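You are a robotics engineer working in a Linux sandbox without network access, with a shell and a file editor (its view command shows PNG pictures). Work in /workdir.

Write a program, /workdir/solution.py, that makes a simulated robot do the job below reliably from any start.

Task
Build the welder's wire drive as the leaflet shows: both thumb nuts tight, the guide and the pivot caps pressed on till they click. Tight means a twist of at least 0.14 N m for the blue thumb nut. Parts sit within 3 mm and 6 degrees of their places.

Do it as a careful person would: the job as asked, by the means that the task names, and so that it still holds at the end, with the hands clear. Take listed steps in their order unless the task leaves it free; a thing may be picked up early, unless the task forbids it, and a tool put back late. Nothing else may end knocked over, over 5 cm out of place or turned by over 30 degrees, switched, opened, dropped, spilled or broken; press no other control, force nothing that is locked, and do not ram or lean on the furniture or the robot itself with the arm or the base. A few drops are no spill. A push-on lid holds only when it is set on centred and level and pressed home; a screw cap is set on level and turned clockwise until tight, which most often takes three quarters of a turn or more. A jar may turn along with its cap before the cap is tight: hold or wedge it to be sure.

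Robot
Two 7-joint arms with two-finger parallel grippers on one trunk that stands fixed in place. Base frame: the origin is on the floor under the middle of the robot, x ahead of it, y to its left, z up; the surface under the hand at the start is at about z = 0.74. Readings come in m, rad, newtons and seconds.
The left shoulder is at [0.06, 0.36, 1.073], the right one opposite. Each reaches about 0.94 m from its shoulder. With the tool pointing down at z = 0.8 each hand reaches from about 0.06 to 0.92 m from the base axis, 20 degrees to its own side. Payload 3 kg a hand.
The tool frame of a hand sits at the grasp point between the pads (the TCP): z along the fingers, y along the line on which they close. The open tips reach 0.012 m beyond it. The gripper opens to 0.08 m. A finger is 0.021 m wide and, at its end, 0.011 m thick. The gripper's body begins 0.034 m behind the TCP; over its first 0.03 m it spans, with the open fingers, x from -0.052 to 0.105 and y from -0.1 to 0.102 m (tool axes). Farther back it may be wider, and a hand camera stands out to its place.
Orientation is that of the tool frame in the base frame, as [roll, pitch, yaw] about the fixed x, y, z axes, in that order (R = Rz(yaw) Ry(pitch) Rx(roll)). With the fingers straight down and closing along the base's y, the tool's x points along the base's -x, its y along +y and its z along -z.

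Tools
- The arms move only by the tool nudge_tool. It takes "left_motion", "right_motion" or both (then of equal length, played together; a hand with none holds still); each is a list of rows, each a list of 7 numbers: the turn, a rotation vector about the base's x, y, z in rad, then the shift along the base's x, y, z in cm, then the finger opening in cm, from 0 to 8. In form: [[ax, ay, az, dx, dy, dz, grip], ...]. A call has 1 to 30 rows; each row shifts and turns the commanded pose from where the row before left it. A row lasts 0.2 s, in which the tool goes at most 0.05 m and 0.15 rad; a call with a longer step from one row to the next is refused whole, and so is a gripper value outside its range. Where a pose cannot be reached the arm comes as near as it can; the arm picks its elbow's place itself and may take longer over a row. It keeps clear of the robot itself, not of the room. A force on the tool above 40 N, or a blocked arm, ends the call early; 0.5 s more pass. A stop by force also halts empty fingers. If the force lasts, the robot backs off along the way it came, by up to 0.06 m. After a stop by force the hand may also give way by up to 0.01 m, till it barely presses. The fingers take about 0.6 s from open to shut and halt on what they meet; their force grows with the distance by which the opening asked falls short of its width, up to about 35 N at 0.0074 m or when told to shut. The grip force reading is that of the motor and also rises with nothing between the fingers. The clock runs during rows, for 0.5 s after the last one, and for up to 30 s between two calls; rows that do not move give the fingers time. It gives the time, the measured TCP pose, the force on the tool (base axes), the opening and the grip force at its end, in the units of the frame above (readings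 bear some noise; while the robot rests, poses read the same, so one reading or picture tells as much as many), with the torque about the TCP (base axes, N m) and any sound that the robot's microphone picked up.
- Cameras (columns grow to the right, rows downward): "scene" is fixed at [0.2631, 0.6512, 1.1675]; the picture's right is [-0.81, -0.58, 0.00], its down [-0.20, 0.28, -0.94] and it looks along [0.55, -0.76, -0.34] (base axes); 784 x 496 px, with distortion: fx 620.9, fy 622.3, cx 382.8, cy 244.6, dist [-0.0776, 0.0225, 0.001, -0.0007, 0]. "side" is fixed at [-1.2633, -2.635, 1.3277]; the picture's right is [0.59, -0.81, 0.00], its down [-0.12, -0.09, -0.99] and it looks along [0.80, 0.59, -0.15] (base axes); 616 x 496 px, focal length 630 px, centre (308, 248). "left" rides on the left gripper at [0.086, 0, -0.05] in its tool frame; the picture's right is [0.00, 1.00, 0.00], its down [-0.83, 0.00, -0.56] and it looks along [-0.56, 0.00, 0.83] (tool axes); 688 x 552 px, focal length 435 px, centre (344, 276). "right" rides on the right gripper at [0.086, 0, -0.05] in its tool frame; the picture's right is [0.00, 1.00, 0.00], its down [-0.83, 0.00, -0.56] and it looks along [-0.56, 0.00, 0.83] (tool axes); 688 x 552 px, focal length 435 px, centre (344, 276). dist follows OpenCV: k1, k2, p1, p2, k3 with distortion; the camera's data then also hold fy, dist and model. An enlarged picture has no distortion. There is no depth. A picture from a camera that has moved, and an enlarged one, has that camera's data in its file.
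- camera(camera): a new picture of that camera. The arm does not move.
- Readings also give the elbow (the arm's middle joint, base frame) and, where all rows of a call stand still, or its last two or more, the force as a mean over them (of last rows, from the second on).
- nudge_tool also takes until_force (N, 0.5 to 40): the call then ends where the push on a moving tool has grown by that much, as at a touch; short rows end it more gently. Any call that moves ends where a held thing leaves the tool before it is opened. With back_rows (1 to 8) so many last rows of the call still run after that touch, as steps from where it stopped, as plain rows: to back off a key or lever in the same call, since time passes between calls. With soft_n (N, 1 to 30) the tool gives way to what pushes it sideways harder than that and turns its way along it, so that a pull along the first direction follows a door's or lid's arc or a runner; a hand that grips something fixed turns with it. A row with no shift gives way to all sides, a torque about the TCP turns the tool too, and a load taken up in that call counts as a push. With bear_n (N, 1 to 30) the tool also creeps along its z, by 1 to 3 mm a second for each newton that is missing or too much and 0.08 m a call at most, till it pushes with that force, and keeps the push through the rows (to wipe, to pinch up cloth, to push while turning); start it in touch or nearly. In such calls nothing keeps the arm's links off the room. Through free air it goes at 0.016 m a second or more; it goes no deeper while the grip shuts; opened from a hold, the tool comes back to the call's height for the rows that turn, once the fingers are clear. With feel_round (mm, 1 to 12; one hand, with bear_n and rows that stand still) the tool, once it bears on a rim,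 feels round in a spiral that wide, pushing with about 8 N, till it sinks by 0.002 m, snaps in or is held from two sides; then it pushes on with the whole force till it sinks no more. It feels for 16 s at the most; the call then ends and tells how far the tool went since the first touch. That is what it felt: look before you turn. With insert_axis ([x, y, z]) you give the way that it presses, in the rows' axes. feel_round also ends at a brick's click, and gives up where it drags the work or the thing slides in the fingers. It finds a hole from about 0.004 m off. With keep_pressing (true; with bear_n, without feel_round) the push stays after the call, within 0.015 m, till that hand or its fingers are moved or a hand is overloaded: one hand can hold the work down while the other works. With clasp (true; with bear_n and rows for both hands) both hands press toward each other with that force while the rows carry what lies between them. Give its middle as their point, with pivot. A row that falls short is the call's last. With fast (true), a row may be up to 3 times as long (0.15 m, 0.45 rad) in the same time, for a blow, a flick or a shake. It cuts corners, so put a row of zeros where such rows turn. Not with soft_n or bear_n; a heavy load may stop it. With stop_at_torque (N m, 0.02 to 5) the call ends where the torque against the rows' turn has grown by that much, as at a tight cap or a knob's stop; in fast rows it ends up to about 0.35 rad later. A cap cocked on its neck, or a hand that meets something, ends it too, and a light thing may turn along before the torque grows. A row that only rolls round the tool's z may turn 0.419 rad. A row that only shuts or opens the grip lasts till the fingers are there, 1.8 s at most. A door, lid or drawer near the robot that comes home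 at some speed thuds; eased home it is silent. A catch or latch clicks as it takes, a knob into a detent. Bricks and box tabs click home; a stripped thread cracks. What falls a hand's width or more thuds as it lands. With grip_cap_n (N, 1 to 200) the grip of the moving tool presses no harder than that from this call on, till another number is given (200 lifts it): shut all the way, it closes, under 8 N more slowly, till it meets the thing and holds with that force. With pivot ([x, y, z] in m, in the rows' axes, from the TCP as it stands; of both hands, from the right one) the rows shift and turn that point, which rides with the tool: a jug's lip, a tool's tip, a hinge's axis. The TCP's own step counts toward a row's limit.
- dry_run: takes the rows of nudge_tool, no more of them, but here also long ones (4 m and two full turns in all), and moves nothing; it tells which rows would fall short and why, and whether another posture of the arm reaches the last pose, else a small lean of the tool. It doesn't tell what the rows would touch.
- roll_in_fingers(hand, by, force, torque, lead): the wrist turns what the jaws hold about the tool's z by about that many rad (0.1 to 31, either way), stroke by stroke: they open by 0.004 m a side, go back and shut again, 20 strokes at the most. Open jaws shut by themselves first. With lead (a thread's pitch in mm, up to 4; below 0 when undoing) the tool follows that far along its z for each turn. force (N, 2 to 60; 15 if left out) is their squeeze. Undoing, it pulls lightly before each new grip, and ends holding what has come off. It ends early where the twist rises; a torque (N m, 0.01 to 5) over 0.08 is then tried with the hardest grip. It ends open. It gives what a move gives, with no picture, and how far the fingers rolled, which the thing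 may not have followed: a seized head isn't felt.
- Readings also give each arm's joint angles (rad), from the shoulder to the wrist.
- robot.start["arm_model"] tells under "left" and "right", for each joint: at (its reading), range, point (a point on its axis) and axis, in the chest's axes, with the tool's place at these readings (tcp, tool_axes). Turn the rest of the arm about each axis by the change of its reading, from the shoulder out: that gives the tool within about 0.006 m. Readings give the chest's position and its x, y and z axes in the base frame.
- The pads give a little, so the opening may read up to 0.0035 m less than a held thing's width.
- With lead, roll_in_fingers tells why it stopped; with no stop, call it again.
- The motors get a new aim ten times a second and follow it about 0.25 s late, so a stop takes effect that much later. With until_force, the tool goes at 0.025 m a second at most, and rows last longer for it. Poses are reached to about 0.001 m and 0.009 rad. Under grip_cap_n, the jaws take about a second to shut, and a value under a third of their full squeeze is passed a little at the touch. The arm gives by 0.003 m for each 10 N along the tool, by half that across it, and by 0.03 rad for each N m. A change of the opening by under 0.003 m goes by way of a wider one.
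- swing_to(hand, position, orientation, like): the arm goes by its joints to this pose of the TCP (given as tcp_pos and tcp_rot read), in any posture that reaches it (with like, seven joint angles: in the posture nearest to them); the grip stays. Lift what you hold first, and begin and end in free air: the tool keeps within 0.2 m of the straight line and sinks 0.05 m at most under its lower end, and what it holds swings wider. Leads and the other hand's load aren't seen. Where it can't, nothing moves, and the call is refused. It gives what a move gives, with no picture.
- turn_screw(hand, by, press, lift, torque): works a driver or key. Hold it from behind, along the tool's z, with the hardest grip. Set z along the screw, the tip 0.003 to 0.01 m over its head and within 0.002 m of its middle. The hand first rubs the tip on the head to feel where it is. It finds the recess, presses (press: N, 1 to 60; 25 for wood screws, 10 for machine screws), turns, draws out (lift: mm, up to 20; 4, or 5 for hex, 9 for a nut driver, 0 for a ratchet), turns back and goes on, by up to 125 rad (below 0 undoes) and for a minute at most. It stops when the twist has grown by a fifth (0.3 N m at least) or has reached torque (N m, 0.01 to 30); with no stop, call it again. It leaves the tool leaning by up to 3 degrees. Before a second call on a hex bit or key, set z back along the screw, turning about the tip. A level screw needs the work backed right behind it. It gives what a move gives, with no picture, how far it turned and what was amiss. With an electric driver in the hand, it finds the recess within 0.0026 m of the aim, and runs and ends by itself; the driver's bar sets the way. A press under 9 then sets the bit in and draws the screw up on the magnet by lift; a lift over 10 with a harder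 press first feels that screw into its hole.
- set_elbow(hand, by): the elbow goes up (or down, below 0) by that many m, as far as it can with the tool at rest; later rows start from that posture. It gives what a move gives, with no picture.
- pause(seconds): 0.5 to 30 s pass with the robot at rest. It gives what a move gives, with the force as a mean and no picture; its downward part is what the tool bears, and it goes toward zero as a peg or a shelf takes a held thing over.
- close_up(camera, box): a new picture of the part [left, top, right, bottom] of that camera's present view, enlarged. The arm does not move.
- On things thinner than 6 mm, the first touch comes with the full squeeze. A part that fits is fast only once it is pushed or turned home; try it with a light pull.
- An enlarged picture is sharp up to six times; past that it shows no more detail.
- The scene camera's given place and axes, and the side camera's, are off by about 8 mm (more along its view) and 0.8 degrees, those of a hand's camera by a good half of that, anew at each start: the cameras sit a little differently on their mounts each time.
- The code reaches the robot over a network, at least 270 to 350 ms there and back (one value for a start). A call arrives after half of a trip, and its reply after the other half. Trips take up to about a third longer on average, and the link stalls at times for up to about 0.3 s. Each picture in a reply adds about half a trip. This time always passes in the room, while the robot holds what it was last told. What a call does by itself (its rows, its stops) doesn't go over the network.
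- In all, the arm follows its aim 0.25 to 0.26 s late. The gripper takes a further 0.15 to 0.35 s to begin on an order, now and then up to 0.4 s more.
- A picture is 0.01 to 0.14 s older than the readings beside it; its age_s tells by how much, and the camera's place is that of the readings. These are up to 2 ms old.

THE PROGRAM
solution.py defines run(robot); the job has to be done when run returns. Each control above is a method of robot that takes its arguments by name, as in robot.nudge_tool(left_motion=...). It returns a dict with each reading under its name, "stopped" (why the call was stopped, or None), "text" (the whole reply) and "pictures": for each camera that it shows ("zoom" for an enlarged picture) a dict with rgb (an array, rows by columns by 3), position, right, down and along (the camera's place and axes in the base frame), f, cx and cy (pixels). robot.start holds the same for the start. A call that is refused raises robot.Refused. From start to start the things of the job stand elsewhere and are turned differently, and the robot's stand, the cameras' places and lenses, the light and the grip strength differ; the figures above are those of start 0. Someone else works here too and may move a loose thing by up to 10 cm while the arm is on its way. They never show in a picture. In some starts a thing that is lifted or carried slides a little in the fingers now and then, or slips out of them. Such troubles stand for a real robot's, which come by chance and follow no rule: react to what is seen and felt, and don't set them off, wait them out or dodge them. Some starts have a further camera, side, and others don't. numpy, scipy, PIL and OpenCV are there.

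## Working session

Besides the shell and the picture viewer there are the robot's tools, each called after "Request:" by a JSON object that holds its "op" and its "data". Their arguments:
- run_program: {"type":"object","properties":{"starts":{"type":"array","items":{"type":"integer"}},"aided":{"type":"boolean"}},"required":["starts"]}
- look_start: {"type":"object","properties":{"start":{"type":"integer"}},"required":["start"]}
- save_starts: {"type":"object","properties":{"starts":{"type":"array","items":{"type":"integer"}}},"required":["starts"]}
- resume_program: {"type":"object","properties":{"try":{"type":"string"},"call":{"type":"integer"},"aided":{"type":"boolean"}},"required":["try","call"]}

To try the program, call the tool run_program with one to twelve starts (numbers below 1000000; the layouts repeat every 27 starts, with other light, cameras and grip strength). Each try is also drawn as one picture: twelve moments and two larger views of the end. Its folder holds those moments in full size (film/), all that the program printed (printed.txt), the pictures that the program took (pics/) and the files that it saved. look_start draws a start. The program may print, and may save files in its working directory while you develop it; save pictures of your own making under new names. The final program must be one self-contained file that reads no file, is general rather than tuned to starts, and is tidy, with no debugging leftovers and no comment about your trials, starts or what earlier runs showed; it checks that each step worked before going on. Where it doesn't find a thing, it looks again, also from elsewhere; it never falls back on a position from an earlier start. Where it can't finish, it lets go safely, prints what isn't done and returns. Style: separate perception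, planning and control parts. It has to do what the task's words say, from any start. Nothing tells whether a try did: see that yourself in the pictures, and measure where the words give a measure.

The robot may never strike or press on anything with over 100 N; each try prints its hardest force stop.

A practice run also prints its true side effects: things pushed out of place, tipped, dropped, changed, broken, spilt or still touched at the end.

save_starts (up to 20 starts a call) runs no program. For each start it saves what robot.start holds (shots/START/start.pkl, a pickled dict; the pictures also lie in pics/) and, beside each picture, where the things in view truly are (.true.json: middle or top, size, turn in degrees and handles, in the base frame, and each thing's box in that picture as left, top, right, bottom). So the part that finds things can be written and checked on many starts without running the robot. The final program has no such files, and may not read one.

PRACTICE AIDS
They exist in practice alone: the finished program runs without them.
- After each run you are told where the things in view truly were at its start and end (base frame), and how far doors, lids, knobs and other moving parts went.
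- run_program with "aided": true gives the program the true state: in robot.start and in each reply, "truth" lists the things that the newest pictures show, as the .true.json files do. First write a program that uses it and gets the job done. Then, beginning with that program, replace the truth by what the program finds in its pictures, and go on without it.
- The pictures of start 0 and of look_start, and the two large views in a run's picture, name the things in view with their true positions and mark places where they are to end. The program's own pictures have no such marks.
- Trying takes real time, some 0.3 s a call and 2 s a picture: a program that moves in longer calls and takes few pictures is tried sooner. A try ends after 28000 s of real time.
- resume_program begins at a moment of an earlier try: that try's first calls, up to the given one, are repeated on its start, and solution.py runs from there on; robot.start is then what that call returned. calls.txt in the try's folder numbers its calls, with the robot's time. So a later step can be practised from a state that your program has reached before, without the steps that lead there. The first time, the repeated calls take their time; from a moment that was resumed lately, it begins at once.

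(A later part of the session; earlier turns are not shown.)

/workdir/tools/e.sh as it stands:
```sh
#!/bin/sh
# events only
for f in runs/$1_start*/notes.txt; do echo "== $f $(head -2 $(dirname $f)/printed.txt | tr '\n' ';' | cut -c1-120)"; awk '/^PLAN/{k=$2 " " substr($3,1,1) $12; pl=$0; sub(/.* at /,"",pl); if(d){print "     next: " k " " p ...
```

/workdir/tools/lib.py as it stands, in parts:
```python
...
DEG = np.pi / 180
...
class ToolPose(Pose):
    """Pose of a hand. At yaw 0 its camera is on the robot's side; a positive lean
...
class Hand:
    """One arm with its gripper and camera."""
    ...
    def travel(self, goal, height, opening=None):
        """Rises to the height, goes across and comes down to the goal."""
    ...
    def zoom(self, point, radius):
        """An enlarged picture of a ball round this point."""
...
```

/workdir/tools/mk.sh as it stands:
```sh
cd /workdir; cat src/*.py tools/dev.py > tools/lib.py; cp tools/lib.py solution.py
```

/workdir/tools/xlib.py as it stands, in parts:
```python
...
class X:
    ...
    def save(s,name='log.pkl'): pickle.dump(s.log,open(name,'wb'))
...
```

Request:
{"op": "run_program", "data": {"starts": [321,322,325]}}

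```text
start 321: the program ran to its end; ended at 920 s after 423 calls; force stops 0; side effects: none; picture: runs/032_start321/film.png
truly, at the start (base frame, m): drive plate middle [0.684, 0.312, 0.787], turned -116.0 degrees; brass pinion middle [0.625, -0.097, 0.77], turned -81.0 degrees; black roll gear middle [0.6, -0.014, 0.768], turned 76.0 degrees; silver feed roll middle [0.638, -0.181, 0.766], turned -81.0 degrees; red pressure arm middle [0.793, 0.011, 0.773], turned -81.0 degrees; black roll gear middle [0.696, 0.005, 0.768], turned -81.0 degrees; silver feed roll middle [0.708, -0.171, 0.766], turned -81.0 degrees; red pressure arm middle [0.81, -0.098, 0.773], turned -81.0 degrees; blue thumb nut middle [0.685, -0.088, 0.77], turned -81.0 degrees; yellow pivot cap middle [0.819, -0.17, 0.767], turned -54.0 degrees; blue thumb nut middle [0.742, -0.079, 0.77], turned -81.0 degrees; yellow pivot cap middle [0.77, -0.171, 0.767], turned -81.0 degrees; white wire guide middle [0.753, -0.027, 0.774], turned -81.0 degrees; drive parts board middle [0.714, -0.079, 0.75], turned -81.0 degrees
truly, at the end (base frame, m): drive plate middle [0.683, 0.313, 0.787], turned -116.0 degrees; brass pinion middle [0.629, 0.339, 0.796], turned -80.0 degrees; black roll gear middle [0.637, 0.301, 0.794], turned 79.0 degrees; silver feed roll middle [0.663, 0.356, 0.808], turned -80.0 degrees; red pressure arm middle [0.701, 0.361, 0.815], turned -116.0 degrees; black roll gear middle [0.663, 0.356, 0.794], turned -82.0 degrees; silver feed roll middle [0.637, 0.301, 0.808], turned -81.0 degrees; red pressure arm middle [0.658, 0.268, 0.815], turned 63.0 degrees; blue thumb nut middle [0.663, 0.356, 0.824], turned -113.0 degrees; yellow pivot cap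 middle [0.647, 0.247, 0.833], turned -53.0 degrees; blue thumb nut middle [0.637, 0.301, 0.824], turned -126.0 degrees; yellow pivot cap middle [0.711, 0.382, 0.833], turned -79.0 degrees; white wire guide middle [0.667, 0.32, 0.806], turned -115.0 degrees; drive parts board middle [0.714, -0.079, 0.75], turned -81.0 degrees; drive leaflet middle [1.019, 0.127, 0.873], turned -86.0 degrees
open []
undo torque [0.19, 0.17, 0.19, 0.19, 0.12, 0.09, 0.16, 0.13, 0.09, 0.1, 0.05, 0.04, 0.04, 0.03, 0.03, 0.01, 0.04, -0.03, 0.06, -0.02]
undo torque [0.23, 0.22, 0.22, 0.15, 0.16, 0.16, 0.15, 0.11, 0.11, 0.09, 0.12, 0.09, 0.05, 0.06, 0.04, 0.02, 0.03, 0.03, -0.0, 0.01]

start 322: the program ran to its end; ended at 960 s after 450 calls; force stops 0; side effects: none; picture: runs/032_start322/film.png
truly, at the start (base frame, m): drive plate middle [0.76, 0.223, 0.787], turned 35.0 degrees; brass pinion middle [0.658, -0.059, 0.77], turned 6.0 degrees; black roll gear middle [0.68, 0.002, 0.768], turned -90.0 degrees; silver feed roll middle [0.674, -0.173, 0.766], turned -90.0 degrees; red pressure arm middle [0.857, -0.008, 0.773], turned -90.0 degrees; black roll gear middle [0.76, 0.002, 0.768], turned -90.0 degrees; silver feed roll middle [0.744, -0.173, 0.766], turned -90.0 degrees; red pressure arm middle [0.856, -0.118, 0.773], turned -90.0 degrees; blue thumb nut middle [0.735, -0.088, 0.77], turned -90.0 degrees; yellow pivot cap middle [0.811, -0.18, 0.767], turned 2.0 degrees; blue thumb nut middle [0.793, -0.089, 0.77], turned -90.0 degrees; yellow pivot cap middle [0.817, 0.028, 0.767], turned 116.0 degrees; white wire guide middle [0.77, -0.13, 0.774], turned -39.0 degrees; drive parts board middle [0.765, -0.083, 0.75], turned -90.0 degrees
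truly, at the end (base frame, m): drive plate middle [0.76, 0.223, 0.787], turned 35.0 degrees; brass pinion middle [0.795, 0.173, 0.796], turned 9.0 degrees; black roll gear middle [0.806, 0.209, 0.794], turned -86.0 degrees; silver feed roll middle [0.757, 0.175, 0.808], turned -90.0 degrees; red pressure arm middle [0.804, 0.248, 0.815], turned -146.0 degrees; black roll gear middle [0.757, 0.175, 0.794], turned -88.0 degrees; silver feed roll middle [0.806, 0.21, 0.808], turned -91.0 degrees; red pressure arm middle [0.721, 0.19, 0.815], turned 36.0 degrees; blue thumb nut middle [0.756, 0.175, 0.824], turned -145.0 degrees; yellow pivot cap middle [0.824, 0.261, 0.833], turned 1.0 degrees; blue thumb nut middle [0.806, 0.209, 0.824], turned -167.0 degrees; yellow pivot cap middle [0.701, 0.176, 0.833], turned 116.0 degrees; white wire guide middle [0.77, 0.207, 0.806], turned 35.0 degrees; drive leaflet middle [1.073, 0.087, 0.873], turned -85.0 degrees; drive parts board middle [0.765, -0.083, 0.75], turned -90.0 degrees
open []
undo torque [0.22, 0.25, 0.21, 0.21, 0.17, 0.16, 0.14, 0.11, 0.12, 0.11, 0.09, 0.11, 0.07, 0.04, 0.05, 0.04, -0.01, 0.03, -0.0, -0.02]
undo torque [0.16, 0.18, 0.21, 0.18, 0.15, 0.09, 0.1, 0.1, 0.09, 0.09, 0.11, 0.11, 0.04, 0.07, 0.08, 0.01, 0.02, -0.01, 0.01, 0.02]

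start 325: the program ran to its end; ended at 874 s after 419 calls; force stops 0; side effects: none; picture: runs/032_start325/film.png
truly, at the start (base frame, m): drive plate middle [0.646, 0.218, 0.787], turned 90.0 degrees; brass pinion middle [0.628, -0.066, 0.77], turned -90.0 degrees; black roll gear middle [0.619, 0.033, 0.768], turned 163.0 degrees; silver feed roll middle [0.628, -0.151, 0.766], turned -90.0 degrees; red pressure arm middle [0.809, 0.015, 0.773], turned -90.0 degrees; black roll gear middle [0.712, 0.024, 0.768], turned -90.0 degrees; silver feed roll middle [0.698, -0.151, 0.766], turned -90.0 degrees; red pressure arm middle [0.81, -0.095, 0.773], turned -90.0 degrees; blue thumb nut middle [0.702, -0.033, 0.77], turned 115.0 degrees; yellow pivot cap middle [0.673, -0.097, 0.767], turned -15.0 degrees; blue thumb nut middle [0.761, -0.16, 0.77], turned -118.0 degrees; yellow pivot cap middle [0.752, -0.117, 0.767], turned 38.0 degrees; white wire guide middle [0.617, -0.021, 0.774], turned -78.0 degrees; drive parts board middle [0.718, -0.061, 0.75], turned -90.0 degrees
truly, at the end (base frame, m): drive plate middle [0.645, 0.218, 0.787], turned 90.0 degrees; brass pinion middle [0.706, 0.218, 0.796], turned -87.0 degrees; black roll gear middle [0.682, 0.248, 0.794], turned 163.0 degrees; silver feed roll middle [0.682, 0.188, 0.808], turned -91.0 degrees; red pressure arm middle [0.65, 0.269, 0.815], turned -91.0 degrees; black roll gear middle [0.682, 0.188, 0.794], turned -85.0 degrees; silver feed roll middle [0.682, 0.248, 0.808], turned -91.0 degrees; red pressure arm middle [0.65, 0.167, 0.815], turned 91.0 degrees; blue thumb nut middle [0.682, 0.188, 0.824], turned 48.0 degrees; yellow pivot cap middle [0.65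, 0.143, 0.833], turned -14.0 degrees; blue thumb nut middle [0.682, 0.248, 0.824], turned 92.0 degrees; yellow pivot cap middle [0.65, 0.293, 0.833], turned 38.0 degrees; white wire guide middle [0.664, 0.218, 0.806], turned -90.0 degrees; brown mailer left front ear middle [0.815, 0.202, 0.616], turned to -0.0 degrees (shut 90.0, open 0.0); brown mailer front wall middle [0.813, 0.09, 0.616], turned to 0.0 degrees (shut 90.0, open 0.0); drive parts board middle [0.718, -0.061, 0.75], turned -90.0 degrees
truly, parts that move: brown mailer left front ear turns from 90 (shut) to 0 (open) degrees: -0 at the start, -0 to -0 on the way, -0 at the end; brown mailer front wall turns from 90 (shut) to 0 (open) degrees: 0 at the start, 0 to 0 on the way, 0 at the end; brown mailer right front ear turns from 90 (shut) to 0 (open) degrees: -0 at the start, -0 to -0 on the way, -0 at the end
open []
undo torque [0.23, 0.23, 0.24, 0.24, 0.17, 0.2, 0.14, 0.12, 0.13, 0.14, 0.11, 0.09, 0.09, 0.08, 0.05, 0.01, 0.04, 0.03, -0.01, 0.01]
undo torque [0.21, 0.15, 0.18, 0.26, 0.26, 0.18, 0.18, 0.19, 0.14, 0.13, 0.09, 0.12, 0.07, 0.1, 0.08, 0.04, 0.03, 0.04, 0.05, 0.02]
```

```bash
cd /workdir && sh tools/mk.sh && ls; ls v | head -40; python3 - <<'E'
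import glob,re,numpy as np
T=[];H=[];Q=[];S={}
for f in sorted(glob.glob('runs/0[123][0-9]_start*/notes.txt')):
    if int(f[5:8]) not in (20,21,25,27,28,32): continue
    L=open(f).read().split('\n'); last=None; tq=[]
    for l in L:
        if l.startswith('turned'): last=l.split()[1:3]; tq=[]
        if l.startswith('torque'): tq.append(float(l.split()[1]))
        if l.startswith('SEEN'):
            w=l.split()
            if w[2]!='None': S.setdefault(w[1],[]).append((float(w[2]),float(w[3])))
            if w[1]=='nut' and last: T.append(float(last[0])); H.append(float(last[1])); Q.append((len(tq),np.mean(tq[-3:]),max(tq))); last=None
print('turned',np.percentile(T,[0,5,50,95,100]),'height',np.percentile(H,[0,5,50,95,100]),len(T))
print('steps, mean3, max',np.percentile(Q,[0,5,50,95,100],axis=0).T)
for k,v in S.items(): print(k,len(v),np.percentile(v,[0,5,50,95,100],axis=0).T.round(1).tolist())
E
```

```text
final
old
pics
runs
shots
solution.py
src
start0
tools
v
a.png
b.png
nomatch32.png
nomatch33.png
nomatch41.pngTraceback (most recent call last):
  File "<stdin>", line 11, in <module>
IndexError: list index out of range
```

```bash
cd /workdir && python3 - <<'E'
import glob,re,numpy as np
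T=[];H=[];Q=[];S={}
for f in sorted(glob.glob('runs/0[123][0-9]_start*/notes.txt')):
    if int(f[5:8]) not in (20,21,25,27,28,32): continue
    L=open(f).read().split('\n'); last=None; tq=[]
    for l in L:
        if l.startswith('turned'): last=l.split()[1:3]; tq=[]
        if l.startswith('torque'): tq.append(float(l.split()[1]))
        if l.startswith('SEEN'):
            w=l.split()+['0']
            if w[2]!='None': S.setdefault(w[1],[]).append((float(w[2]),float(w[3])))
            if w[1]=='nut' and last and tq: T.append(float(last[0])); H.append(float(last[1])); Q.append((len(tq),np.mean(tq[-3:]),max(tq))); last=None
print('turned',np.percentile(T,[0,5,50,95,100]),'height',np.percentile(H,[0,5,50,95,100]),len(T))
print('steps, mean3, max',np.percentile(Q,[0,5,50,95,100],axis=0).T)
for k,v in S.items(): print(k,len(v),np.percentile(v,[0,5,50,95,100],axis=0).T.round(1).tolist())
E
ls runs | head -20; ls runs/00[1-3]*/pics | head -40
```

```text
turned [1894.63   1896.8535 1899.46   2011.31   2191.02  ] height [-0.24    0.279   0.68    0.8905  1.11  ] 120
steps, mean3, max [[ 2.          3.          4.          9.05       12.        ]
 [ 0.2         0.20333333  0.21        0.24        0.265     ]
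 [ 0.21        0.22        0.24        0.27        0.32      ]]
gear 121 [[-2.8, -1.6, -0.4, 0.4, 1.2], [0.0, 0.0, 0.0, 0.0, 0.0]]
pinion 63 [[-1.2, -0.8, -0.4, 0.0, 9.2], [0.0, 0.0, 0.0, 0.0, 0.0]]
guide 60 [[-0.4, -0.4, -0.4, 0.4, 1.6], [-1.0, -1.0, 0.0, 1.0, 2.0]]
roll 120 [[-1.2, -1.2, -0.4, 0.4, 0.4], [0.0, 0.0, 0.0, 0.0, 0.0]]
nut 120 [[-1.2, -0.4, 0.0, 0.4, 2.4], [0.0, 0.0, 0.0, 0.0, 0.0]]
arm 125 [[-1.6, -1.2, -0.4, 0.0, 19.6], [-7.0, -2.0, 0.0, 2.0, 3.0]]
cap 118 [[-0.4, -0.4, 0.4, 0.8, 1.2], [0.0, 0.0, 0.0, 0.0, 0.0]]
003_start8
004_start1
005_start1
007_start1
008_start9
009_start9
010_start27
010_start32
010_start33
010_start35
010_start41
010_start46
011_start9
012_start1
012_start11
012_start24
012_start9
013_start108
013_start113
013_start126ls: cannot access 'runs/00[1-3]*/pics': No such file or directory
```

```bash
cd /workdir && ls pics shots | head -30; cat > solution.py <<'E'
import numpy as np
from PIL import Image
def run(robot):
    robot.nudge_tool(left_motion=[[0,-0.14,0,0.8,-2.0,0.3,8]]*10+[[0,0,0,0,0,0,8]]*2)
    Image.fromarray(robot.camera(camera='left')['pictures']['left']['rgb']).save('whole.png')
E
```

```text
pics:

shots:
0
1
10
11
12
13
14
15
16
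17
18
19
2
20
21
22
23
24
25
26
27
3
4
43
5
54
6
```

```bash
cd /workdir && cat > tools/leaf.py <<'E'


def run(robot):
    from PIL import Image
    hand = Hand(robot, 'left'); point = np.array([1.115, 0.069, 0.873])
    pose = ToolPose(np.array([0.78, 0.13, 1.0]), -8 * DEG, 28 * DEG)
    hand.travel(pose, 1.0)
    Image.fromarray(hand.zoom(point, 0.15).rgb).save('leaflet.png')
    for k, dy in enumerate((0.1, -0.1)):
        Image.fromarray(hand.zoom(point + [0, dy, 0], 0.11).rgb).save(f'leaflet{k}.png')
E
cat tools/lib.py tools/leaf.py > solution.py
```

```text
(no output)
```

Request:
{"op": "run_program", "data": {"starts": [324]}}

```text
start 324: the program ran to its end; ended at 5 s after 4 calls; force stops 0; side effects: none; picture: runs/033_start324/film.png
truly, at the start (base frame, m): drive plate middle [0.759, 0.191, 0.787], turned 15.0 degrees; brass pinion middle [0.714, -0.11, 0.77], turned 173.0 degrees; black roll gear middle [0.768, -0.007, 0.768], turned 96.0 degrees; silver feed roll middle [0.69, -0.179, 0.766], turned -110.0 degrees; red pressure arm middle [0.906, -0.103, 0.773], turned 160.0 degrees; black roll gear middle [0.848, -0.035, 0.768], turned 145.0 degrees; silver feed roll middle [0.756, -0.202, 0.766], turned -110.0 degrees; red pressure arm middle [0.88, -0.187, 0.773], turned -110.0 degrees; blue thumb nut middle [0.753, -0.072, 0.77], turned -114.0 degrees; yellow pivot cap middle [0.791, -0.17, 0.767], turned 147.0 degrees; blue thumb nut middle [0.83, -0.138, 0.77], turned -110.0 degrees; yellow pivot cap middle [0.839, -0.235, 0.767], turned -74.0 degrees; white wire guide middle [0.803, -0.088, 0.774], turned 19.0 degrees
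truly, at the end (base frame, m): drive plate middle [0.759, 0.191, 0.787], turned 15.0 degrees; brass pinion middle [0.714, -0.11, 0.77], turned 173.0 degrees; black roll gear middle [0.768, -0.007, 0.768], turned 96.0 degrees; silver feed roll middle [0.69, -0.179, 0.766], turned -110.0 degrees; red pressure arm middle [0.906, -0.103, 0.773], turned 160.0 degrees; black roll gear middle [0.848, -0.035, 0.768], turned 145.0 degrees; silver feed roll middle [0.756, -0.202, 0.766], turned -110.0 degrees; red pressure arm middle [0.88, -0.187, 0.773], turned -110.0 degrees; blue thumb nut middle [0.753, -0.072, 0.77], turned -114.0 degrees; yellow pivot cap middle [0.791, -0.17, 0.767], turned 147.0 degrees; blue thumb nut middle [0.83, -0.138, 0.77], turned -110.0 degrees; yellow pivot cap middle [0.839, -0.235, 0.767], turned -74.0 degrees; white wire guide middle [0.803, -0.088, 0.774], turned 19.0 degrees; drive parts board middle [0.805, -0.124, 0.75], turned -110.0 degrees; drive leaflet middle [1.115, 0.069, 0.873], turned -96.0 degrees
```

```bash
cd /workdir && sh tools/mk.sh; python3 -c "
from PIL import Image
import glob
d=sorted(glob.glob('runs/*_start324'))[-1]
a,b=[Image.open(f'{d}/leaflet{k}.png') for k in (0,1)]
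im=Image.new('RGB',(a.width*2,a.height)); im.paste(a,(0,0)); im.paste(b,(a.width,0)); im.save('v/a.png'); print(d,im.size)"
```

```text
runs/033_start324 (1376, 552)
```

View /workdir/v/a.png

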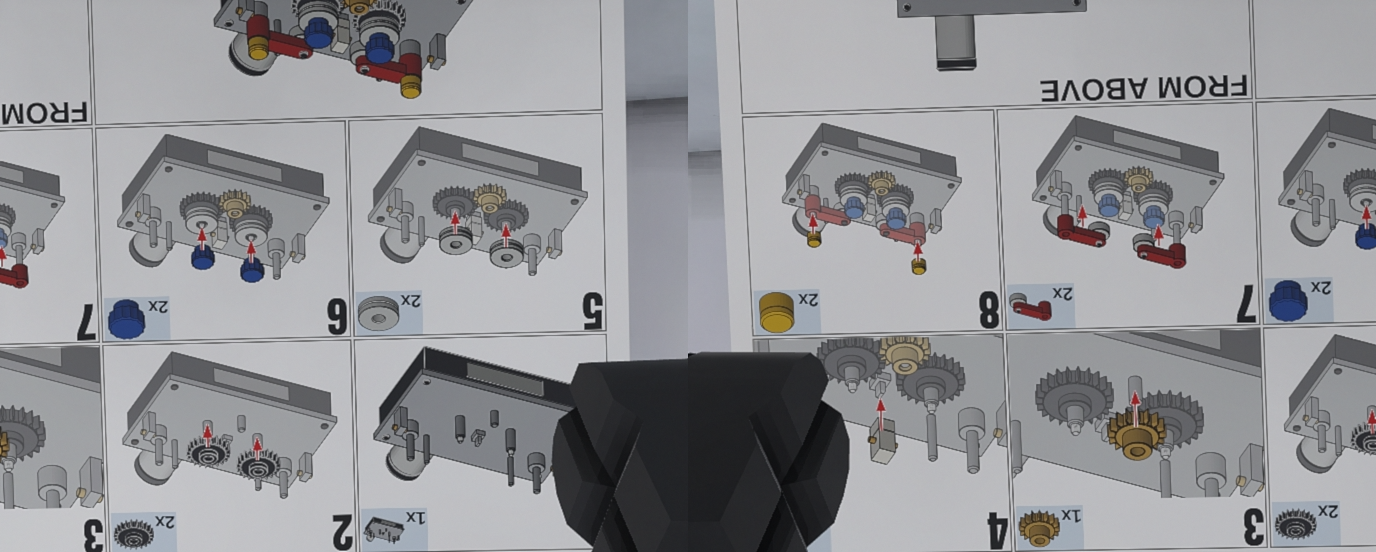

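Request:
{"op": "run_program", "data": {"starts": [329,330,331,332,333,334,335,336,337,338,339,340]}}

```text
start 329: the program ran to its end; ended at 859 s after 389 calls; force stops 1, the hardest at 40 N; side effects: none; picture: runs/034_start329/film.png
truly, at the start (base frame, m): drive plate middle [0.709, 0.244, 0.787], turned -88.0 degrees; brass pinion middle [0.649, -0.067, 0.77], turned 103.0 degrees; black roll gear middle [0.706, 0.039, 0.768], turned -119.0 degrees; silver feed roll middle [0.618, -0.112, 0.766], turned -119.0 degrees; red pressure arm middle [0.857, -0.054, 0.773], turned -119.0 degrees; black roll gear middle [0.776, 0.001, 0.768], turned -119.0 degrees; silver feed roll middle [0.679, -0.146, 0.766], turned -119.0 degrees; red pressure arm middle [0.804, -0.15, 0.773], turned -119.0 degrees; blue thumb nut middle [0.683, -0.015, 0.77], turned -70.0 degrees; yellow pivot cap middle [0.752, -0.142, 0.767], turned -119.0 degrees; blue thumb nut middle [0.712, -0.108, 0.77], turned -141.0 degrees; yellow pivot cap middle [0.716, -0.061, 0.767], turned 48.0 degrees; white wire guide middle [0.835, -0.003, 0.774], turned 2.0 degrees; drive parts board middle [0.74, -0.076, 0.75], turned -119.0 degrees
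truly, at the end (base frame, m): drive plate middle [0.709, 0.243, 0.787], turned -88.0 degrees; brass pinion middle [0.648, 0.241, 0.796], turned 103.0 degrees; black roll gear middle [0.671, 0.272, 0.794], turned -123.0 degrees; silver feed roll middle [0.67, 0.272, 0.808], turned -119.0 degrees; red pressure arm middle [0.707, 0.192, 0.815], turned 90.0 degrees; black roll gear middle [0.673, 0.212, 0.794], turned -121.0 degrees; silver feed roll middle [0.673, 0.212, 0.808], turned -119.0 degrees; red pressure arm middle [0.702, 0.294, 0.815], turned -86.0 degrees; blue thumb nut middle [0.67, 0.272, 0.824], turned -155.0 degrees; yellow pivot cap middle [0.707, 0.168, 0.833], turned -123.0 degrees; blue thumb nut middle [0.673, 0.212, 0.824], turned -172.0 degrees; yellow pivot cap middle [0.701, 0.318, 0.833], turned 47.0 degrees; white wire guide middle [0.69, 0.243, 0.806], turned 93.0 degrees

start 330: the program ran to its end; ended at 983 s after 432 calls; force stops 0; side effects: none; picture: runs/034_start330/film.png
truly, at the start (base frame, m): drive plate middle [0.785, 0.165, 0.787], turned -154.0 degrees; brass pinion middle [0.627, -0.205, 0.77], turned 5.0 degrees; black roll gear middle [0.623, -0.089, 0.768], turned 155.0 degrees; silver feed roll middle [0.667, -0.267, 0.766], turned 103.0 degrees; red pressure arm middle [0.812, -0.053, 0.773], turned 14.0 degrees; black roll gear middle [0.72, -0.113, 0.768], turned 177.0 degrees; silver feed roll middle [0.719, -0.264, 0.766], turned -83.0 degrees; red pressure arm middle [0.844, -0.234, 0.773], turned 110.0 degrees; blue thumb nut middle [0.793, -0.258, 0.77], turned 100.0 degrees; yellow pivot cap middle [0.711, -0.203, 0.767], turned -112.0 degrees; blue thumb nut middle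 [0.756, -0.173, 0.77], turned -83.0 degrees; yellow pivot cap middle [0.796, -0.173, 0.767], turned -81.0 degrees; white wire guide middle [0.772, -0.1, 0.774], turned 44.0 degrees; drive parts board middle [0.728, -0.172, 0.75], turned -83.0 degrees
truly, at the end (base frame, m): drive plate middle [0.773, 0.167, 0.787], turned -155.0 degrees; brass pinion middle [0.748, 0.223, 0.796], turned 10.0 degrees; black roll gear middle [0.785, 0.213, 0.794], turned 154.0 degrees; silver feed roll middle [0.73, 0.188, 0.808], turned 102.0 degrees; red pressure arm middle [0.818, 0.193, 0.815], turned -154.0 degrees; black roll gear middle [0.73, 0.188, 0.794], turned -153.0 degrees; silver feed roll middle [0.785, 0.214, 0.808], turned -82.0 degrees; red pressure arm middle [0.725, 0.15, 0.815], turned 24.0 degrees; blue thumb nut middle [0.73, 0.188, 0.824], turned 96.0 degrees; yellow pivot cap middle [0.839, 0.203, 0.833], turned -111.0 degrees; blue thumb nut middle [0.785, 0.214, 0.824], turned -144.0 degrees; yellow pivot cap middle [0.703, 0.14, 0.833], turned -82.0 degrees; white wire guide middle [0.765, 0.184, 0.806], turned 24.0 degrees; drive parts board middle [0.728, -0.172, 0.75], turned -83.0 degrees

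start 331: the program ran to its end; ended at 898 s after 406 calls; force stops 0; side effects: none; picture: runs/034_start331/film.png
truly, at the start (base frame, m): drive plate middle [0.759, 0.238, 0.787], turned 63.0 degrees; brass pinion middle [0.647, -0.113, 0.77], turned 151.0 degrees; black roll gear middle [0.669, -0.046, 0.768], turned -105.0 degrees; silver feed roll middle [0.604, -0.229, 0.766], turned 5.0 degrees; red pressure arm middle [0.837, -0.101, 0.773], turned -105.0 degrees; black roll gear middle [0.746, -0.067, 0.768], turned -105.0 degrees; silver feed roll middle [0.686, -0.232, 0.766], turned -105.0 degrees; red pressure arm middle [0.809, -0.207, 0.773], turned -105.0 degrees; blue thumb nut middle [0.706, -0.13, 0.77], turned 40.0 degrees; yellow pivot cap middle [0.74, -0.177, 0.767], turned 28.0 degrees; blue thumb nut middle [0.767, -0.132, 0.77], turned 126.0 degrees; yellow pivot cap middle [0.732, -0.266, 0.767], turned 123.0 degrees; white wire guide middle [0.667, -0.176, 0.774], turned -29.0 degrees; drive parts board middle [0.729, -0.15, 0.75], turned -105.0 degrees
truly, at the end (base frame, m): drive plate middle [0.759, 0.238, 0.787], turned 63.0 degrees; brass pinion middle [0.813, 0.21, 0.796], turned 151.0 degrees; black roll gear middle [0.778, 0.194, 0.794], turned -95.0 degrees; silver feed roll middle [0.778, 0.194, 0.808], turned 5.0 degrees; red pressure arm middle [0.786, 0.281, 0.815], turned -118.0 degrees; black roll gear middle [0.805, 0.248, 0.794], turned -59.0 degrees; silver feed roll middle [0.805, 0.248, 0.808], turned -105.0 degrees; red pressure arm middle [0.739, 0.191, 0.815], turned 65.0 degrees; blue thumb nut middle [0.778, 0.194, 0.824], turned -34.0 degrees; yellow pivot cap middle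 [0.729, 0.169, 0.833], turned 28.0 degrees; blue thumb nut middle [0.805, 0.248, 0.824], turned 24.0 degrees; yellow pivot cap middle [0.797, 0.302, 0.833], turned 124.0 degrees; white wire guide middle [0.775, 0.23, 0.806], turned 63.0 degrees; drive parts board middle [0.729, -0.15, 0.75], turned -105.0 degrees

start 332: the program ran to its end; ended at 905 s after 403 calls; force stops 0; side effects: none; picture: runs/034_start332/film.png
truly, at the start (base frame, m): drive plate middle [0.771, 0.165, 0.787], turned -139.0 degrees; brass pinion middle [0.632, -0.127, 0.77], turned -102.0 degrees; black roll gear middle [0.656, -0.04, 0.768], turned -102.0 degrees; silver feed roll middle [0.614, -0.21, 0.766], turned -102.0 degrees; red pressure arm middle [0.739, -0.03, 0.773], turned 167.0 degrees; black roll gear middle [0.717, -0.087, 0.768], turned 105.0 degrees; silver feed roll middle [0.682, -0.225, 0.766], turned -102.0 degrees; red pressure arm middle [0.828, -0.153, 0.773], turned -90.0 degrees; blue thumb nut middle [0.69, -0.14, 0.77], turned -102.0 degrees; yellow pivot cap middle [0.751, -0.201, 0.767], turned -102.0 degrees; blue thumb nut middle [0.796, -0.237, 0.77], turned -89.0 degrees; yellow pivot cap middle [0.74, -0.248, 0.767], turned -102.0 degrees; white wire guide middle [0.841, -0.078, 0.774], turned -132.0 degrees; drive parts board middle [0.721, -0.141, 0.75], turned -102.0 degrees
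truly, at the end (base frame, m): drive plate middle [0.772, 0.165, 0.787], turned -139.0 degrees; brass pinion middle [0.732, 0.211, 0.796], turned -104.0 degrees; black roll gear middle [0.77, 0.212, 0.794], turned -95.0 degrees; silver feed roll middle [0.77, 0.212, 0.808], turned -101.0 degrees; red pressure arm middle [0.807, 0.201, 0.815], turned -139.0 degrees; black roll gear middle [0.725, 0.173, 0.794], turned 105.0 degrees; silver feed roll middle [0.725, 0.173, 0.808], turned -103.0 degrees; red pressure arm middle [0.73, 0.135, 0.815], turned 40.0 degrees; blue thumb nut middle [0.77, 0.212, 0.824], turned -129.0 degrees; yellow pivot cap middle [0.825, 0.217, 0.833], turned -103.0 degrees; blue thumb nut middle [0.725, 0.173, 0.824], turned 16.0 degrees; yellow pivot cap middle [0.712, 0.119, 0.833], turned -100.0 degrees; white wire guide middle [0.76, 0.179, 0.806], turned -139.0 degrees; drive parts board middle [0.721, -0.141, 0.75], turned -102.0 degrees

start 333: the program ran to its end; ended at 777 s after 354 calls; force stops 0; side effects: none; picture: runs/034_start333/film.png
truly, at the start (base frame, m): drive plate middle [0.654, 0.286, 0.787], turned -78.0 degrees; brass pinion middle [0.608, 0.005, 0.77], turned -53.0 degrees; black roll gear middle [0.6, 0.092, 0.768], turned -102.0 degrees; silver feed roll middle [0.624, -0.095, 0.766], turned -87.0 degrees; red pressure arm middle [0.797, 0.081, 0.773], turned -87.0 degrees; black roll gear middle [0.699, 0.084, 0.768], turned -87.0 degrees; silver feed roll middle [0.684, -0.101, 0.766], turned 10.0 degrees; red pressure arm middle [0.799, -0.067, 0.773], turned 96.0 degrees; blue thumb nut middle [0.694, 0.024, 0.77], turned 10.0 degrees; yellow pivot cap middle [0.724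, -0.036, 0.767], turned -170.0 degrees; blue thumb nut middle [0.782, 0.005, 0.77], turned -38.0 degrees; yellow pivot cap middle [0.757, -0.098, 0.767], turned -87.0 degrees; white wire guide middle [0.735, 0.035, 0.774], turned -63.0 degrees; drive parts board middle [0.709, -0.001, 0.75], turned -87.0 degrees
truly, at the end (base frame, m): drive plate middle [0.653, 0.286, 0.787], turned -78.0 degrees; brass pinion middle [0.594, 0.274, 0.796], turned -54.0 degrees; black roll gear middle [0.623, 0.249, 0.794], turned -102.0 degrees; silver feed roll middle [0.611, 0.308, 0.808], turned -97.0 degrees; red pressure arm middle [0.659, 0.236, 0.815], turned 102.0 degrees; black roll gear middle [0.611, 0.308, 0.794], turned -87.0 degrees; silver feed roll middle [0.623, 0.25, 0.808], turned 11.0 degrees; red pressure arm middle [0.638, 0.335, 0.815], turned -78.0 degrees; blue thumb nut middle [0.611, 0.308, 0.824], turned -73.0 degrees; yellow pivot cap middle [0.633, 0.359, 0.833], turned -167.0 degrees; blue thumb nut middle [0.623, 0.249, 0.824], turned -59.0 degrees; yellow pivot cap middle [0.664, 0.212, 0.833], turned -88.0 degrees; white wire guide middle [0.635, 0.283, 0.806], turned -78.0 degrees

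start 334: the program ran to its end; ended at 894 s after 393 calls; force stops 0; side effects: none; picture: runs/034_start334/film.png
truly, at the start (base frame, m): drive plate middle [0.772, 0.313, 0.787], turned -151.0 degrees; brass pinion middle [0.667, -0.096, 0.77], turned 153.0 degrees; black roll gear middle [0.653, 0.01, 0.768], turned -77.0 degrees; silver feed roll middle [0.688, -0.161, 0.766], turned -77.0 degrees; red pressure arm middle [0.828, 0.042, 0.773], turned -77.0 degrees; black roll gear middle [0.731, 0.028, 0.768], turned -77.0 degrees; silver feed roll middle [0.805, -0.149, 0.766], turned 129.0 degrees; red pressure arm middle [0.853, -0.065, 0.773], turned -77.0 degrees; blue thumb nut middle [0.789, -0.081, 0.77], turned -168.0 degrees; yellow pivot cap middle [0.781, 0.058, 0.767], turned -43.0 degrees; blue thumb nut middle [0.783, -0.025, 0.77], turned -69.0 degrees; yellow pivot cap middle [0.876, -0.129, 0.767], turned 34.0 degrees; white wire guide middle [0.735, -0.101, 0.774], turned -5.0 degrees; drive parts board middle [0.755, -0.053, 0.75], turned -77.0 degrees
truly, at the end (base frame, m): drive plate middle [0.772, 0.313, 0.787], turned -151.0 degrees; brass pinion middle [0.742, 0.366, 0.796], turned 154.0 degrees; black roll gear middle [0.728, 0.331, 0.794], turned -66.0 degrees; silver feed roll middle [0.78, 0.36, 0.808], turned -78.0 degrees; red pressure arm middle [0.814, 0.342, 0.815], turned -153.0 degrees; black roll gear middle [0.78, 0.36, 0.794], turned -70.0 degrees; silver feed roll middle [0.728, 0.331, 0.808], turned 129.0 degrees; red pressure arm middle [0.725, 0.292, 0.815], turned 28.0 degrees; blue thumb nut middle [0.78, 0.36, 0.824], turned 127.0 degrees; yellow pivot cap middle [0.835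, 0.353, 0.833], turned -42.0 degrees; blue thumb nut middle [0.727, 0.331, 0.824], turned -134.0 degrees; yellow pivot cap middle [0.704, 0.281, 0.833], turned 43.0 degrees; white wire guide middle [0.763, 0.329, 0.806], turned 29.0 degrees

start 335: the program ran to its end; ended at 826 s after 373 calls; force stops 0; side effects: none; picture: runs/034_start335/film.png
truly, at the start (base frame, m): drive plate middle [0.668, 0.254, 0.787], turned -94.0 degrees; brass pinion middle [0.617, -0.09, 0.77], turned 34.0 degrees; black roll gear middle [0.639, 0.024, 0.768], turned -94.0 degrees; silver feed roll middle [0.64, -0.165, 0.766], turned 43.0 degrees; red pressure arm middle [0.821, 0.021, 0.773], turned 77.0 degrees; black roll gear middle [0.715, 0.033, 0.768], turned -121.0 degrees; silver feed roll middle [0.69, -0.107, 0.766], turned 55.0 degrees; red pressure arm middle [0.807, -0.107, 0.773], turned -94.0 degrees; blue thumb nut middle [0.701, -0.048, 0.77], turned -93.0 degrees; yellow pivot cap middle [0.819, -0.175, 0.767], turned -162.0 degrees; blue thumb nut middle [0.745, -0.073, 0.77], turned -94.0 degrees; yellow pivot cap middle [0.772, -0.012, 0.767], turned -6.0 degrees; white wire guide middle [0.651, -0.043, 0.774], turned 23.0 degrees; drive parts board middle [0.718, -0.066, 0.75], turned -94.0 degrees
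truly, at the end (base frame, m): drive plate middle [0.667, 0.254, 0.787], turned -94.0 degrees; brass pinion middle [0.607, 0.258, 0.796], turned 41.0 degrees; black roll gear middle [0.633, 0.287, 0.794], turned -101.0 degrees; silver feed roll middle [0.628, 0.227, 0.808], turned 43.0 degrees; red pressure arm middle [0.658, 0.203, 0.815], turned 87.0 degrees; black roll gear middle [0.629, 0.226, 0.794], turned -116.0 degrees; silver feed roll middle [0.633, 0.286, 0.808], turned 55.0 degrees; red pressure arm middle [0.667, 0.305, 0.815], turned -94.0 degrees; blue thumb nut middle [0.633, 0.286, 0.824], turned -178.0 degrees; yellow pivot cap middle [0.657, 0.179, 0.833], turned -163.0 degrees; blue thumb nut middle [0.628, 0.227, 0.824], turned -167.0 degrees; yellow pivot cap middle [0.668, 0.329, 0.833], turned -7.0 degrees; white wire guide middle [0.649, 0.255, 0.806], turned 86.0 degrees

start 336: the program ran to its end; ended at 741 s after 339 calls; force stops 0; side effects: none; picture: runs/034_start336/film.png
truly, at the start (base frame, m): drive plate middle [0.682, 0.294, 0.787], turned -28.0 degrees; brass pinion middle [0.621, -0.033, 0.77], turned -104.0 degrees; black roll gear middle [0.641, 0.061, 0.768], turned 32.0 degrees; silver feed roll middle [0.61, -0.129, 0.766], turned -47.0 degrees; red pressure arm middle [0.817, 0.003, 0.773], turned -104.0 degrees; black roll gear middle [0.725, 0.035, 0.768], turned -104.0 degrees; silver feed roll middle [0.669, -0.132, 0.766], turned -104.0 degrees; red pressure arm middle [0.791, -0.104, 0.773], turned -104.0 degrees; blue thumb nut middle [0.699, -0.022, 0.77], turned 108.0 degrees; yellow pivot cap middle [0.738, -0.109, 0.767], turned -104.0 degrees; blue thumb nut middle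 [0.76, -0.168, 0.77], turned 78.0 degrees; yellow pivot cap middle [0.761, -0.055, 0.767], turned -136.0 degrees; white wire guide middle [0.689, -0.079, 0.774], turned -143.0 degrees; drive parts board middle [0.71, -0.049, 0.75], turned -104.0 degrees
truly, at the end (base frame, m): drive plate middle [0.681, 0.294, 0.787], turned -29.0 degrees; brass pinion middle [0.652, 0.24, 0.796], turned -98.0 degrees; black roll gear middle [0.69, 0.247, 0.794], turned 32.0 degrees; silver feed roll middle [0.637, 0.276, 0.808], turned -47.0 degrees; red pressure arm middle [0.724, 0.265, 0.815], turned 150.0 degrees; black roll gear middle [0.637, 0.276, 0.794], turned -104.0 degrees; silver feed roll middle [0.69, 0.247, 0.808], turned -104.0 degrees; red pressure arm middle [0.634, 0.314, 0.815], turned -28.0 degrees; blue thumb nut middle [0.637, 0.276, 0.824], turned 24.0 degrees; yellow pivot cap middle [0.745, 0.253, 0.833], turned -104.0 degrees; blue thumb nut middle [0.69, 0.247, 0.824], turned 77.0 degrees; yellow pivot cap middle [0.613, 0.326, 0.833], turned -137.0 degrees; white wire guide middle [0.672, 0.278, 0.806], turned 151.0 degrees

start 337: the program ran to its end; ended at 932 s after 420 calls; force stops 0; side effects: none; picture: runs/034_start337/film.png
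truly, at the start (base frame, m): drive plate middle [0.733, 0.183, 0.787], turned 52.0 degrees; brass pinion middle [0.694, -0.222, 0.77], turned -59.0 degrees; black roll gear middle [0.659, -0.083, 0.768], turned -75.0 degrees; silver feed roll middle [0.806, -0.13, 0.766], turned -167.0 degrees; red pressure arm middle [0.818, -0.042, 0.773], turned 14.0 degrees; black roll gear middle [0.736, -0.062, 0.768], turned -75.0 degrees; silver feed roll middle [0.768, -0.235, 0.766], turned -75.0 degrees; red pressure arm middle [0.861, -0.151, 0.773], turned -75.0 degrees; blue thumb nut middle [0.739, -0.175, 0.77], turned 108.0 degrees; yellow pivot cap middle [0.791, -0.181, 0.767], turned 24.0 degrees; blue thumb nut middle [0.816, -0.224, 0.77], turned 108.0 degrees; yellow pivot cap middle [0.886, -0.215, 0.767], turned 131.0 degrees; white wire guide middle [0.688, -0.146, 0.774], turned 160.0 degrees; drive parts board middle [0.764, -0.143, 0.75], turned -75.0 degrees
truly, at the end (base frame, m): drive plate middle [0.732, 0.183, 0.787], turned 52.0 degrees; brass pinion middle [0.78, 0.146, 0.796], turned -60.0 degrees; black roll gear middle [0.743, 0.137, 0.794], turned -70.0 degrees; silver feed roll middle [0.78, 0.184, 0.808], turned -167.0 degrees; red pressure arm middle [0.705, 0.14, 0.815], turned 52.0 degrees; black roll gear middle [0.78, 0.184, 0.794], turned -52.0 degrees; silver feed roll middle [0.743, 0.137, 0.808], turned -74.0 degrees; red pressure arm middle [0.768, 0.221, 0.815], turned -127.0 degrees; blue thumb nut middle [0.743, 0.137, 0.824], turned 30.0 degrees; yellow pivot cap middle [0.69, 0.122, 0.833], turned 24.0 degrees; blue thumb nut middle [0.78, 0.184, 0.824], turned 104.0 degrees; yellow pivot cap middle [0.782, 0.24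, 0.833], turned 141.0 degrees; white wire guide middle [0.747, 0.172, 0.806], turned -128.0 degrees

start 338: the program ran to its end; ended at 780 s after 351 calls; force stops 0; side effects: none; picture: runs/034_start338/film.png
truly, at the start (base frame, m): drive plate middle [0.727, 0.303, 0.787], turned 99.0 degrees; brass pinion middle [0.674, -0.004, 0.77], turned 173.0 degrees; black roll gear middle [0.68, 0.077, 0.768], turned -118.0 degrees; silver feed roll middle [0.593, -0.075, 0.766], turned -118.0 degrees; red pressure arm middle [0.852, -0.02, 0.773], turned -117.0 degrees; black roll gear middle [0.782, 0.035, 0.768], turned -148.0 degrees; silver feed roll middle [0.655, -0.108, 0.766], turned -118.0 degrees; red pressure arm middle [0.794, -0.093, 0.773], turned -43.0 degrees; blue thumb nut middle [0.669, -0.063, 0.77], turned 71.0 degrees; yellow pivot cap middle [0.718, -0.098, 0.767], turned -47.0 degrees; blue thumb nut middle [0.737, -0.056, 0.77], turned -118.0 degrees; yellow pivot cap middle [0.732, -0.008, 0.767], turned 102.0 degrees; white wire guide middle [0.756, -0.178, 0.774], turned -49.0 degrees; drive parts board middle [0.715, -0.038, 0.75], turned -118.0 degrees
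truly, at the end (base frame, m): drive plate middle [0.728, 0.303, 0.787], turned 100.0 degrees; brass pinion middle [0.788, 0.313, 0.796], turned 169.0 degrees; black roll gear middle [0.769, 0.28, 0.794], turned -107.0 degrees; silver feed roll middle [0.759, 0.339, 0.808], turned -118.0 degrees; red pressure arm middle [0.724, 0.354, 0.815], turned -80.0 degrees; black roll gear middle [0.759, 0.339, 0.794], turned -137.0 degrees; silver feed roll middle [0.769, 0.28, 0.808], turned -118.0 degrees; red pressure arm middle [0.741, 0.253, 0.815], turned 101.0 degrees; blue thumb nut middle [0.769, 0.28, 0.824], turned -7.0 degrees; yellow pivot cap middle [0.72, 0.378, 0.833], turned -47.0 degrees; blue thumb nut middle [0.759, 0.339, 0.824], turned -145.0 degrees; yellow pivot cap middle [0.745, 0.23, 0.833], turned 101.0 degrees; white wire guide middle [0.746, 0.306, 0.806], turned -80.0 degrees

start 339: the program ran to its end; ended at 954 s after 419 calls; force stops 0; side effects: none; picture: runs/034_start339/film.png
truly, at the start (base frame, m): drive plate middle [0.738, 0.274, 0.787], turned -20.0 degrees; brass pinion middle [0.644, -0.162, 0.77], turned -120.0 degrees; black roll gear middle [0.648, -0.073, 0.768], turned -64.0 degrees; silver feed roll middle [0.641, -0.223, 0.766], turned -29.0 degrees; red pressure arm middle [0.848, -0.126, 0.773], turned 51.0 degrees; black roll gear middle [0.743, -0.088, 0.768], turned -94.0 degrees; silver feed roll middle [0.711, -0.247, 0.766], turned -141.0 degrees; red pressure arm middle [0.832, -0.213, 0.773], turned -94.0 degrees; blue thumb nut middle [0.734, -0.157, 0.77], turned -115.0 degrees; yellow pivot cap middle [0.767, -0.271, 0.767], turned 162.0 degrees; blue thumb nut middle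 [0.782, -0.188, 0.77], turned 164.0 degrees; yellow pivot cap middle [0.642, -0.27, 0.767], turned 75.0 degrees; white wire guide middle [0.792, -0.131, 0.774], turned -94.0 degrees; drive parts board middle [0.743, -0.173, 0.75], turned -94.0 degrees
truly, at the end (base frame, m): drive plate middle [0.738, 0.274, 0.787], turned -20.0 degrees; brass pinion middle [0.717, 0.216, 0.796], turned -118.0 degrees; black roll gear middle [0.697, 0.25, 0.794], turned -59.0 degrees; silver feed roll middle [0.753, 0.229, 0.808], turned -39.0 degrees; red pressure arm middle [0.784, 0.252, 0.815], turned 159.0 degrees; black roll gear middle [0.753, 0.229, 0.794], turned -89.0 degrees; silver feed roll middle [0.697, 0.249, 0.808], turned -141.0 degrees; red pressure arm middle [0.688, 0.287, 0.815], turned -20.0 degrees; blue thumb nut middle [0.697, 0.249, 0.824], turned 113.0 degrees; yellow pivot cap middle [0.806, 0.243, 0.833], turned 162.0 degrees; blue thumb nut middle [0.753, 0.229, 0.824], turned 162.0 degrees; yellow pivot cap middle [0.666, 0.295, 0.833], turned 75.0 degrees; white wire guide middle [0.731, 0.256, 0.806], turned 160.0 degrees; drive parts board middle [0.743, -0.173, 0.75], turned -94.0 degrees

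start 340: the program ran to its end; ended at 879 s after 380 calls; force stops 0; side effects: none; picture: runs/034_start340/film.png
truly, at the start (base frame, m): drive plate middle [0.812, 0.288, 0.787], turned 82.0 degrees; brass pinion middle [0.664, -0.085, 0.77], turned -84.0 degrees; black roll gear middle [0.639, 0.007, 0.768], turned -3.0 degrees; silver feed roll middle [0.662, -0.142, 0.766], turned -11.0 degrees; red pressure arm middle [0.837, 0.015, 0.773], turned -84.0 degrees; black roll gear middle [0.739, 0.013, 0.768], turned -84.0 degrees; silver feed roll middle [0.752, -0.156, 0.766], turned -122.0 degrees; red pressure arm middle [0.848, -0.094, 0.773], turned -84.0 degrees; blue thumb nut middle [0.724, -0.079, 0.77], turned -84.0 degrees; yellow pivot cap middle [0.813, -0.132, 0.767], turned -171.0 degrees; blue thumb nut middle [0.782, -0.072, 0.77], turned -84.0 degrees; yellow pivot cap middle [0.807, -0.182, 0.767], turned 5.0 degrees; white wire guide middle [0.724, -0.039, 0.774], turned -66.0 degrees; drive parts board middle [0.753, -0.07, 0.75], turned -84.0 degrees
truly, at the end (base frame, m): drive plate middle [0.792, 0.291, 0.787], turned 72.0 degrees; brass pinion middle [0.85, 0.272, 0.796], turned -76.0 degrees; black roll gear middle [0.836, 0.308, 0.794], turned -5.0 degrees; silver feed roll middle [0.818, 0.251, 0.808], turned 0.0 degrees; red pressure arm middle [0.812, 0.338, 0.815], turned -108.0 degrees; black roll gear middle [0.818, 0.251, 0.794], turned -90.0 degrees; silver feed roll middle [0.836, 0.308, 0.808], turned -121.0 degrees; red pressure arm middle [0.781, 0.241, 0.815], turned 73.0 degrees; blue thumb nut middle [0.818, 0.251, 0.824], turned -165.0 degrees; yellow pivot cap middle [0.82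, 0.361, 0.833], turned -171.0 degrees; blue thumb nut middle [0.837, 0.308, 0.824], turned 175.0 degrees; yellow pivot cap middle [0.774, 0.218, 0.833], turned 4.0 degrees; white wire guide middle [0.81, 0.285, 0.806], turned -108.0 degrees
```

```bash
cd /workdir; sh tools/e.sh 034; grep -c "heard: snap" runs/034*/notes.txt | cut -d: -f2 | tr '\n' ' '; grep -h "^pic.*heard" runs/034*/notes.txt
```

```text
== runs/034_start329/notes.txt 
 arm r20: SETBACK the red pressure arm wasn't gripped well line 588
 next: arm r20 [852. -63. 789.] to [ 662. -129. 760.] 
== runs/034_start330/notes.txt 
== runs/034_start331/notes.txt 
== runs/034_start332/notes.txt 
== runs/034_start333/notes.txt 
== runs/034_start334/notes.txt 
== runs/034_start335/notes.txt 
 gear l0: SETBACK the black roll gear isn't where it was line 137
 next: gear l0 [638. 24. 775.] to [635. 287. 786.] 
== runs/034_start336/notes.txt 
== runs/034_start337/notes.txt 
== runs/034_start338/notes.txt 
 arm l0: SETBACK the red pressure arm wasn't gripped well line 573
 next: arm l0 [624. -71. 784.] to [721. 376. 802.] 
== runs/034_start339/notes.txt 
== runs/034_start340/notes.txt 
3 3 3 3 3 3 3 3 3 3 3 3 
```

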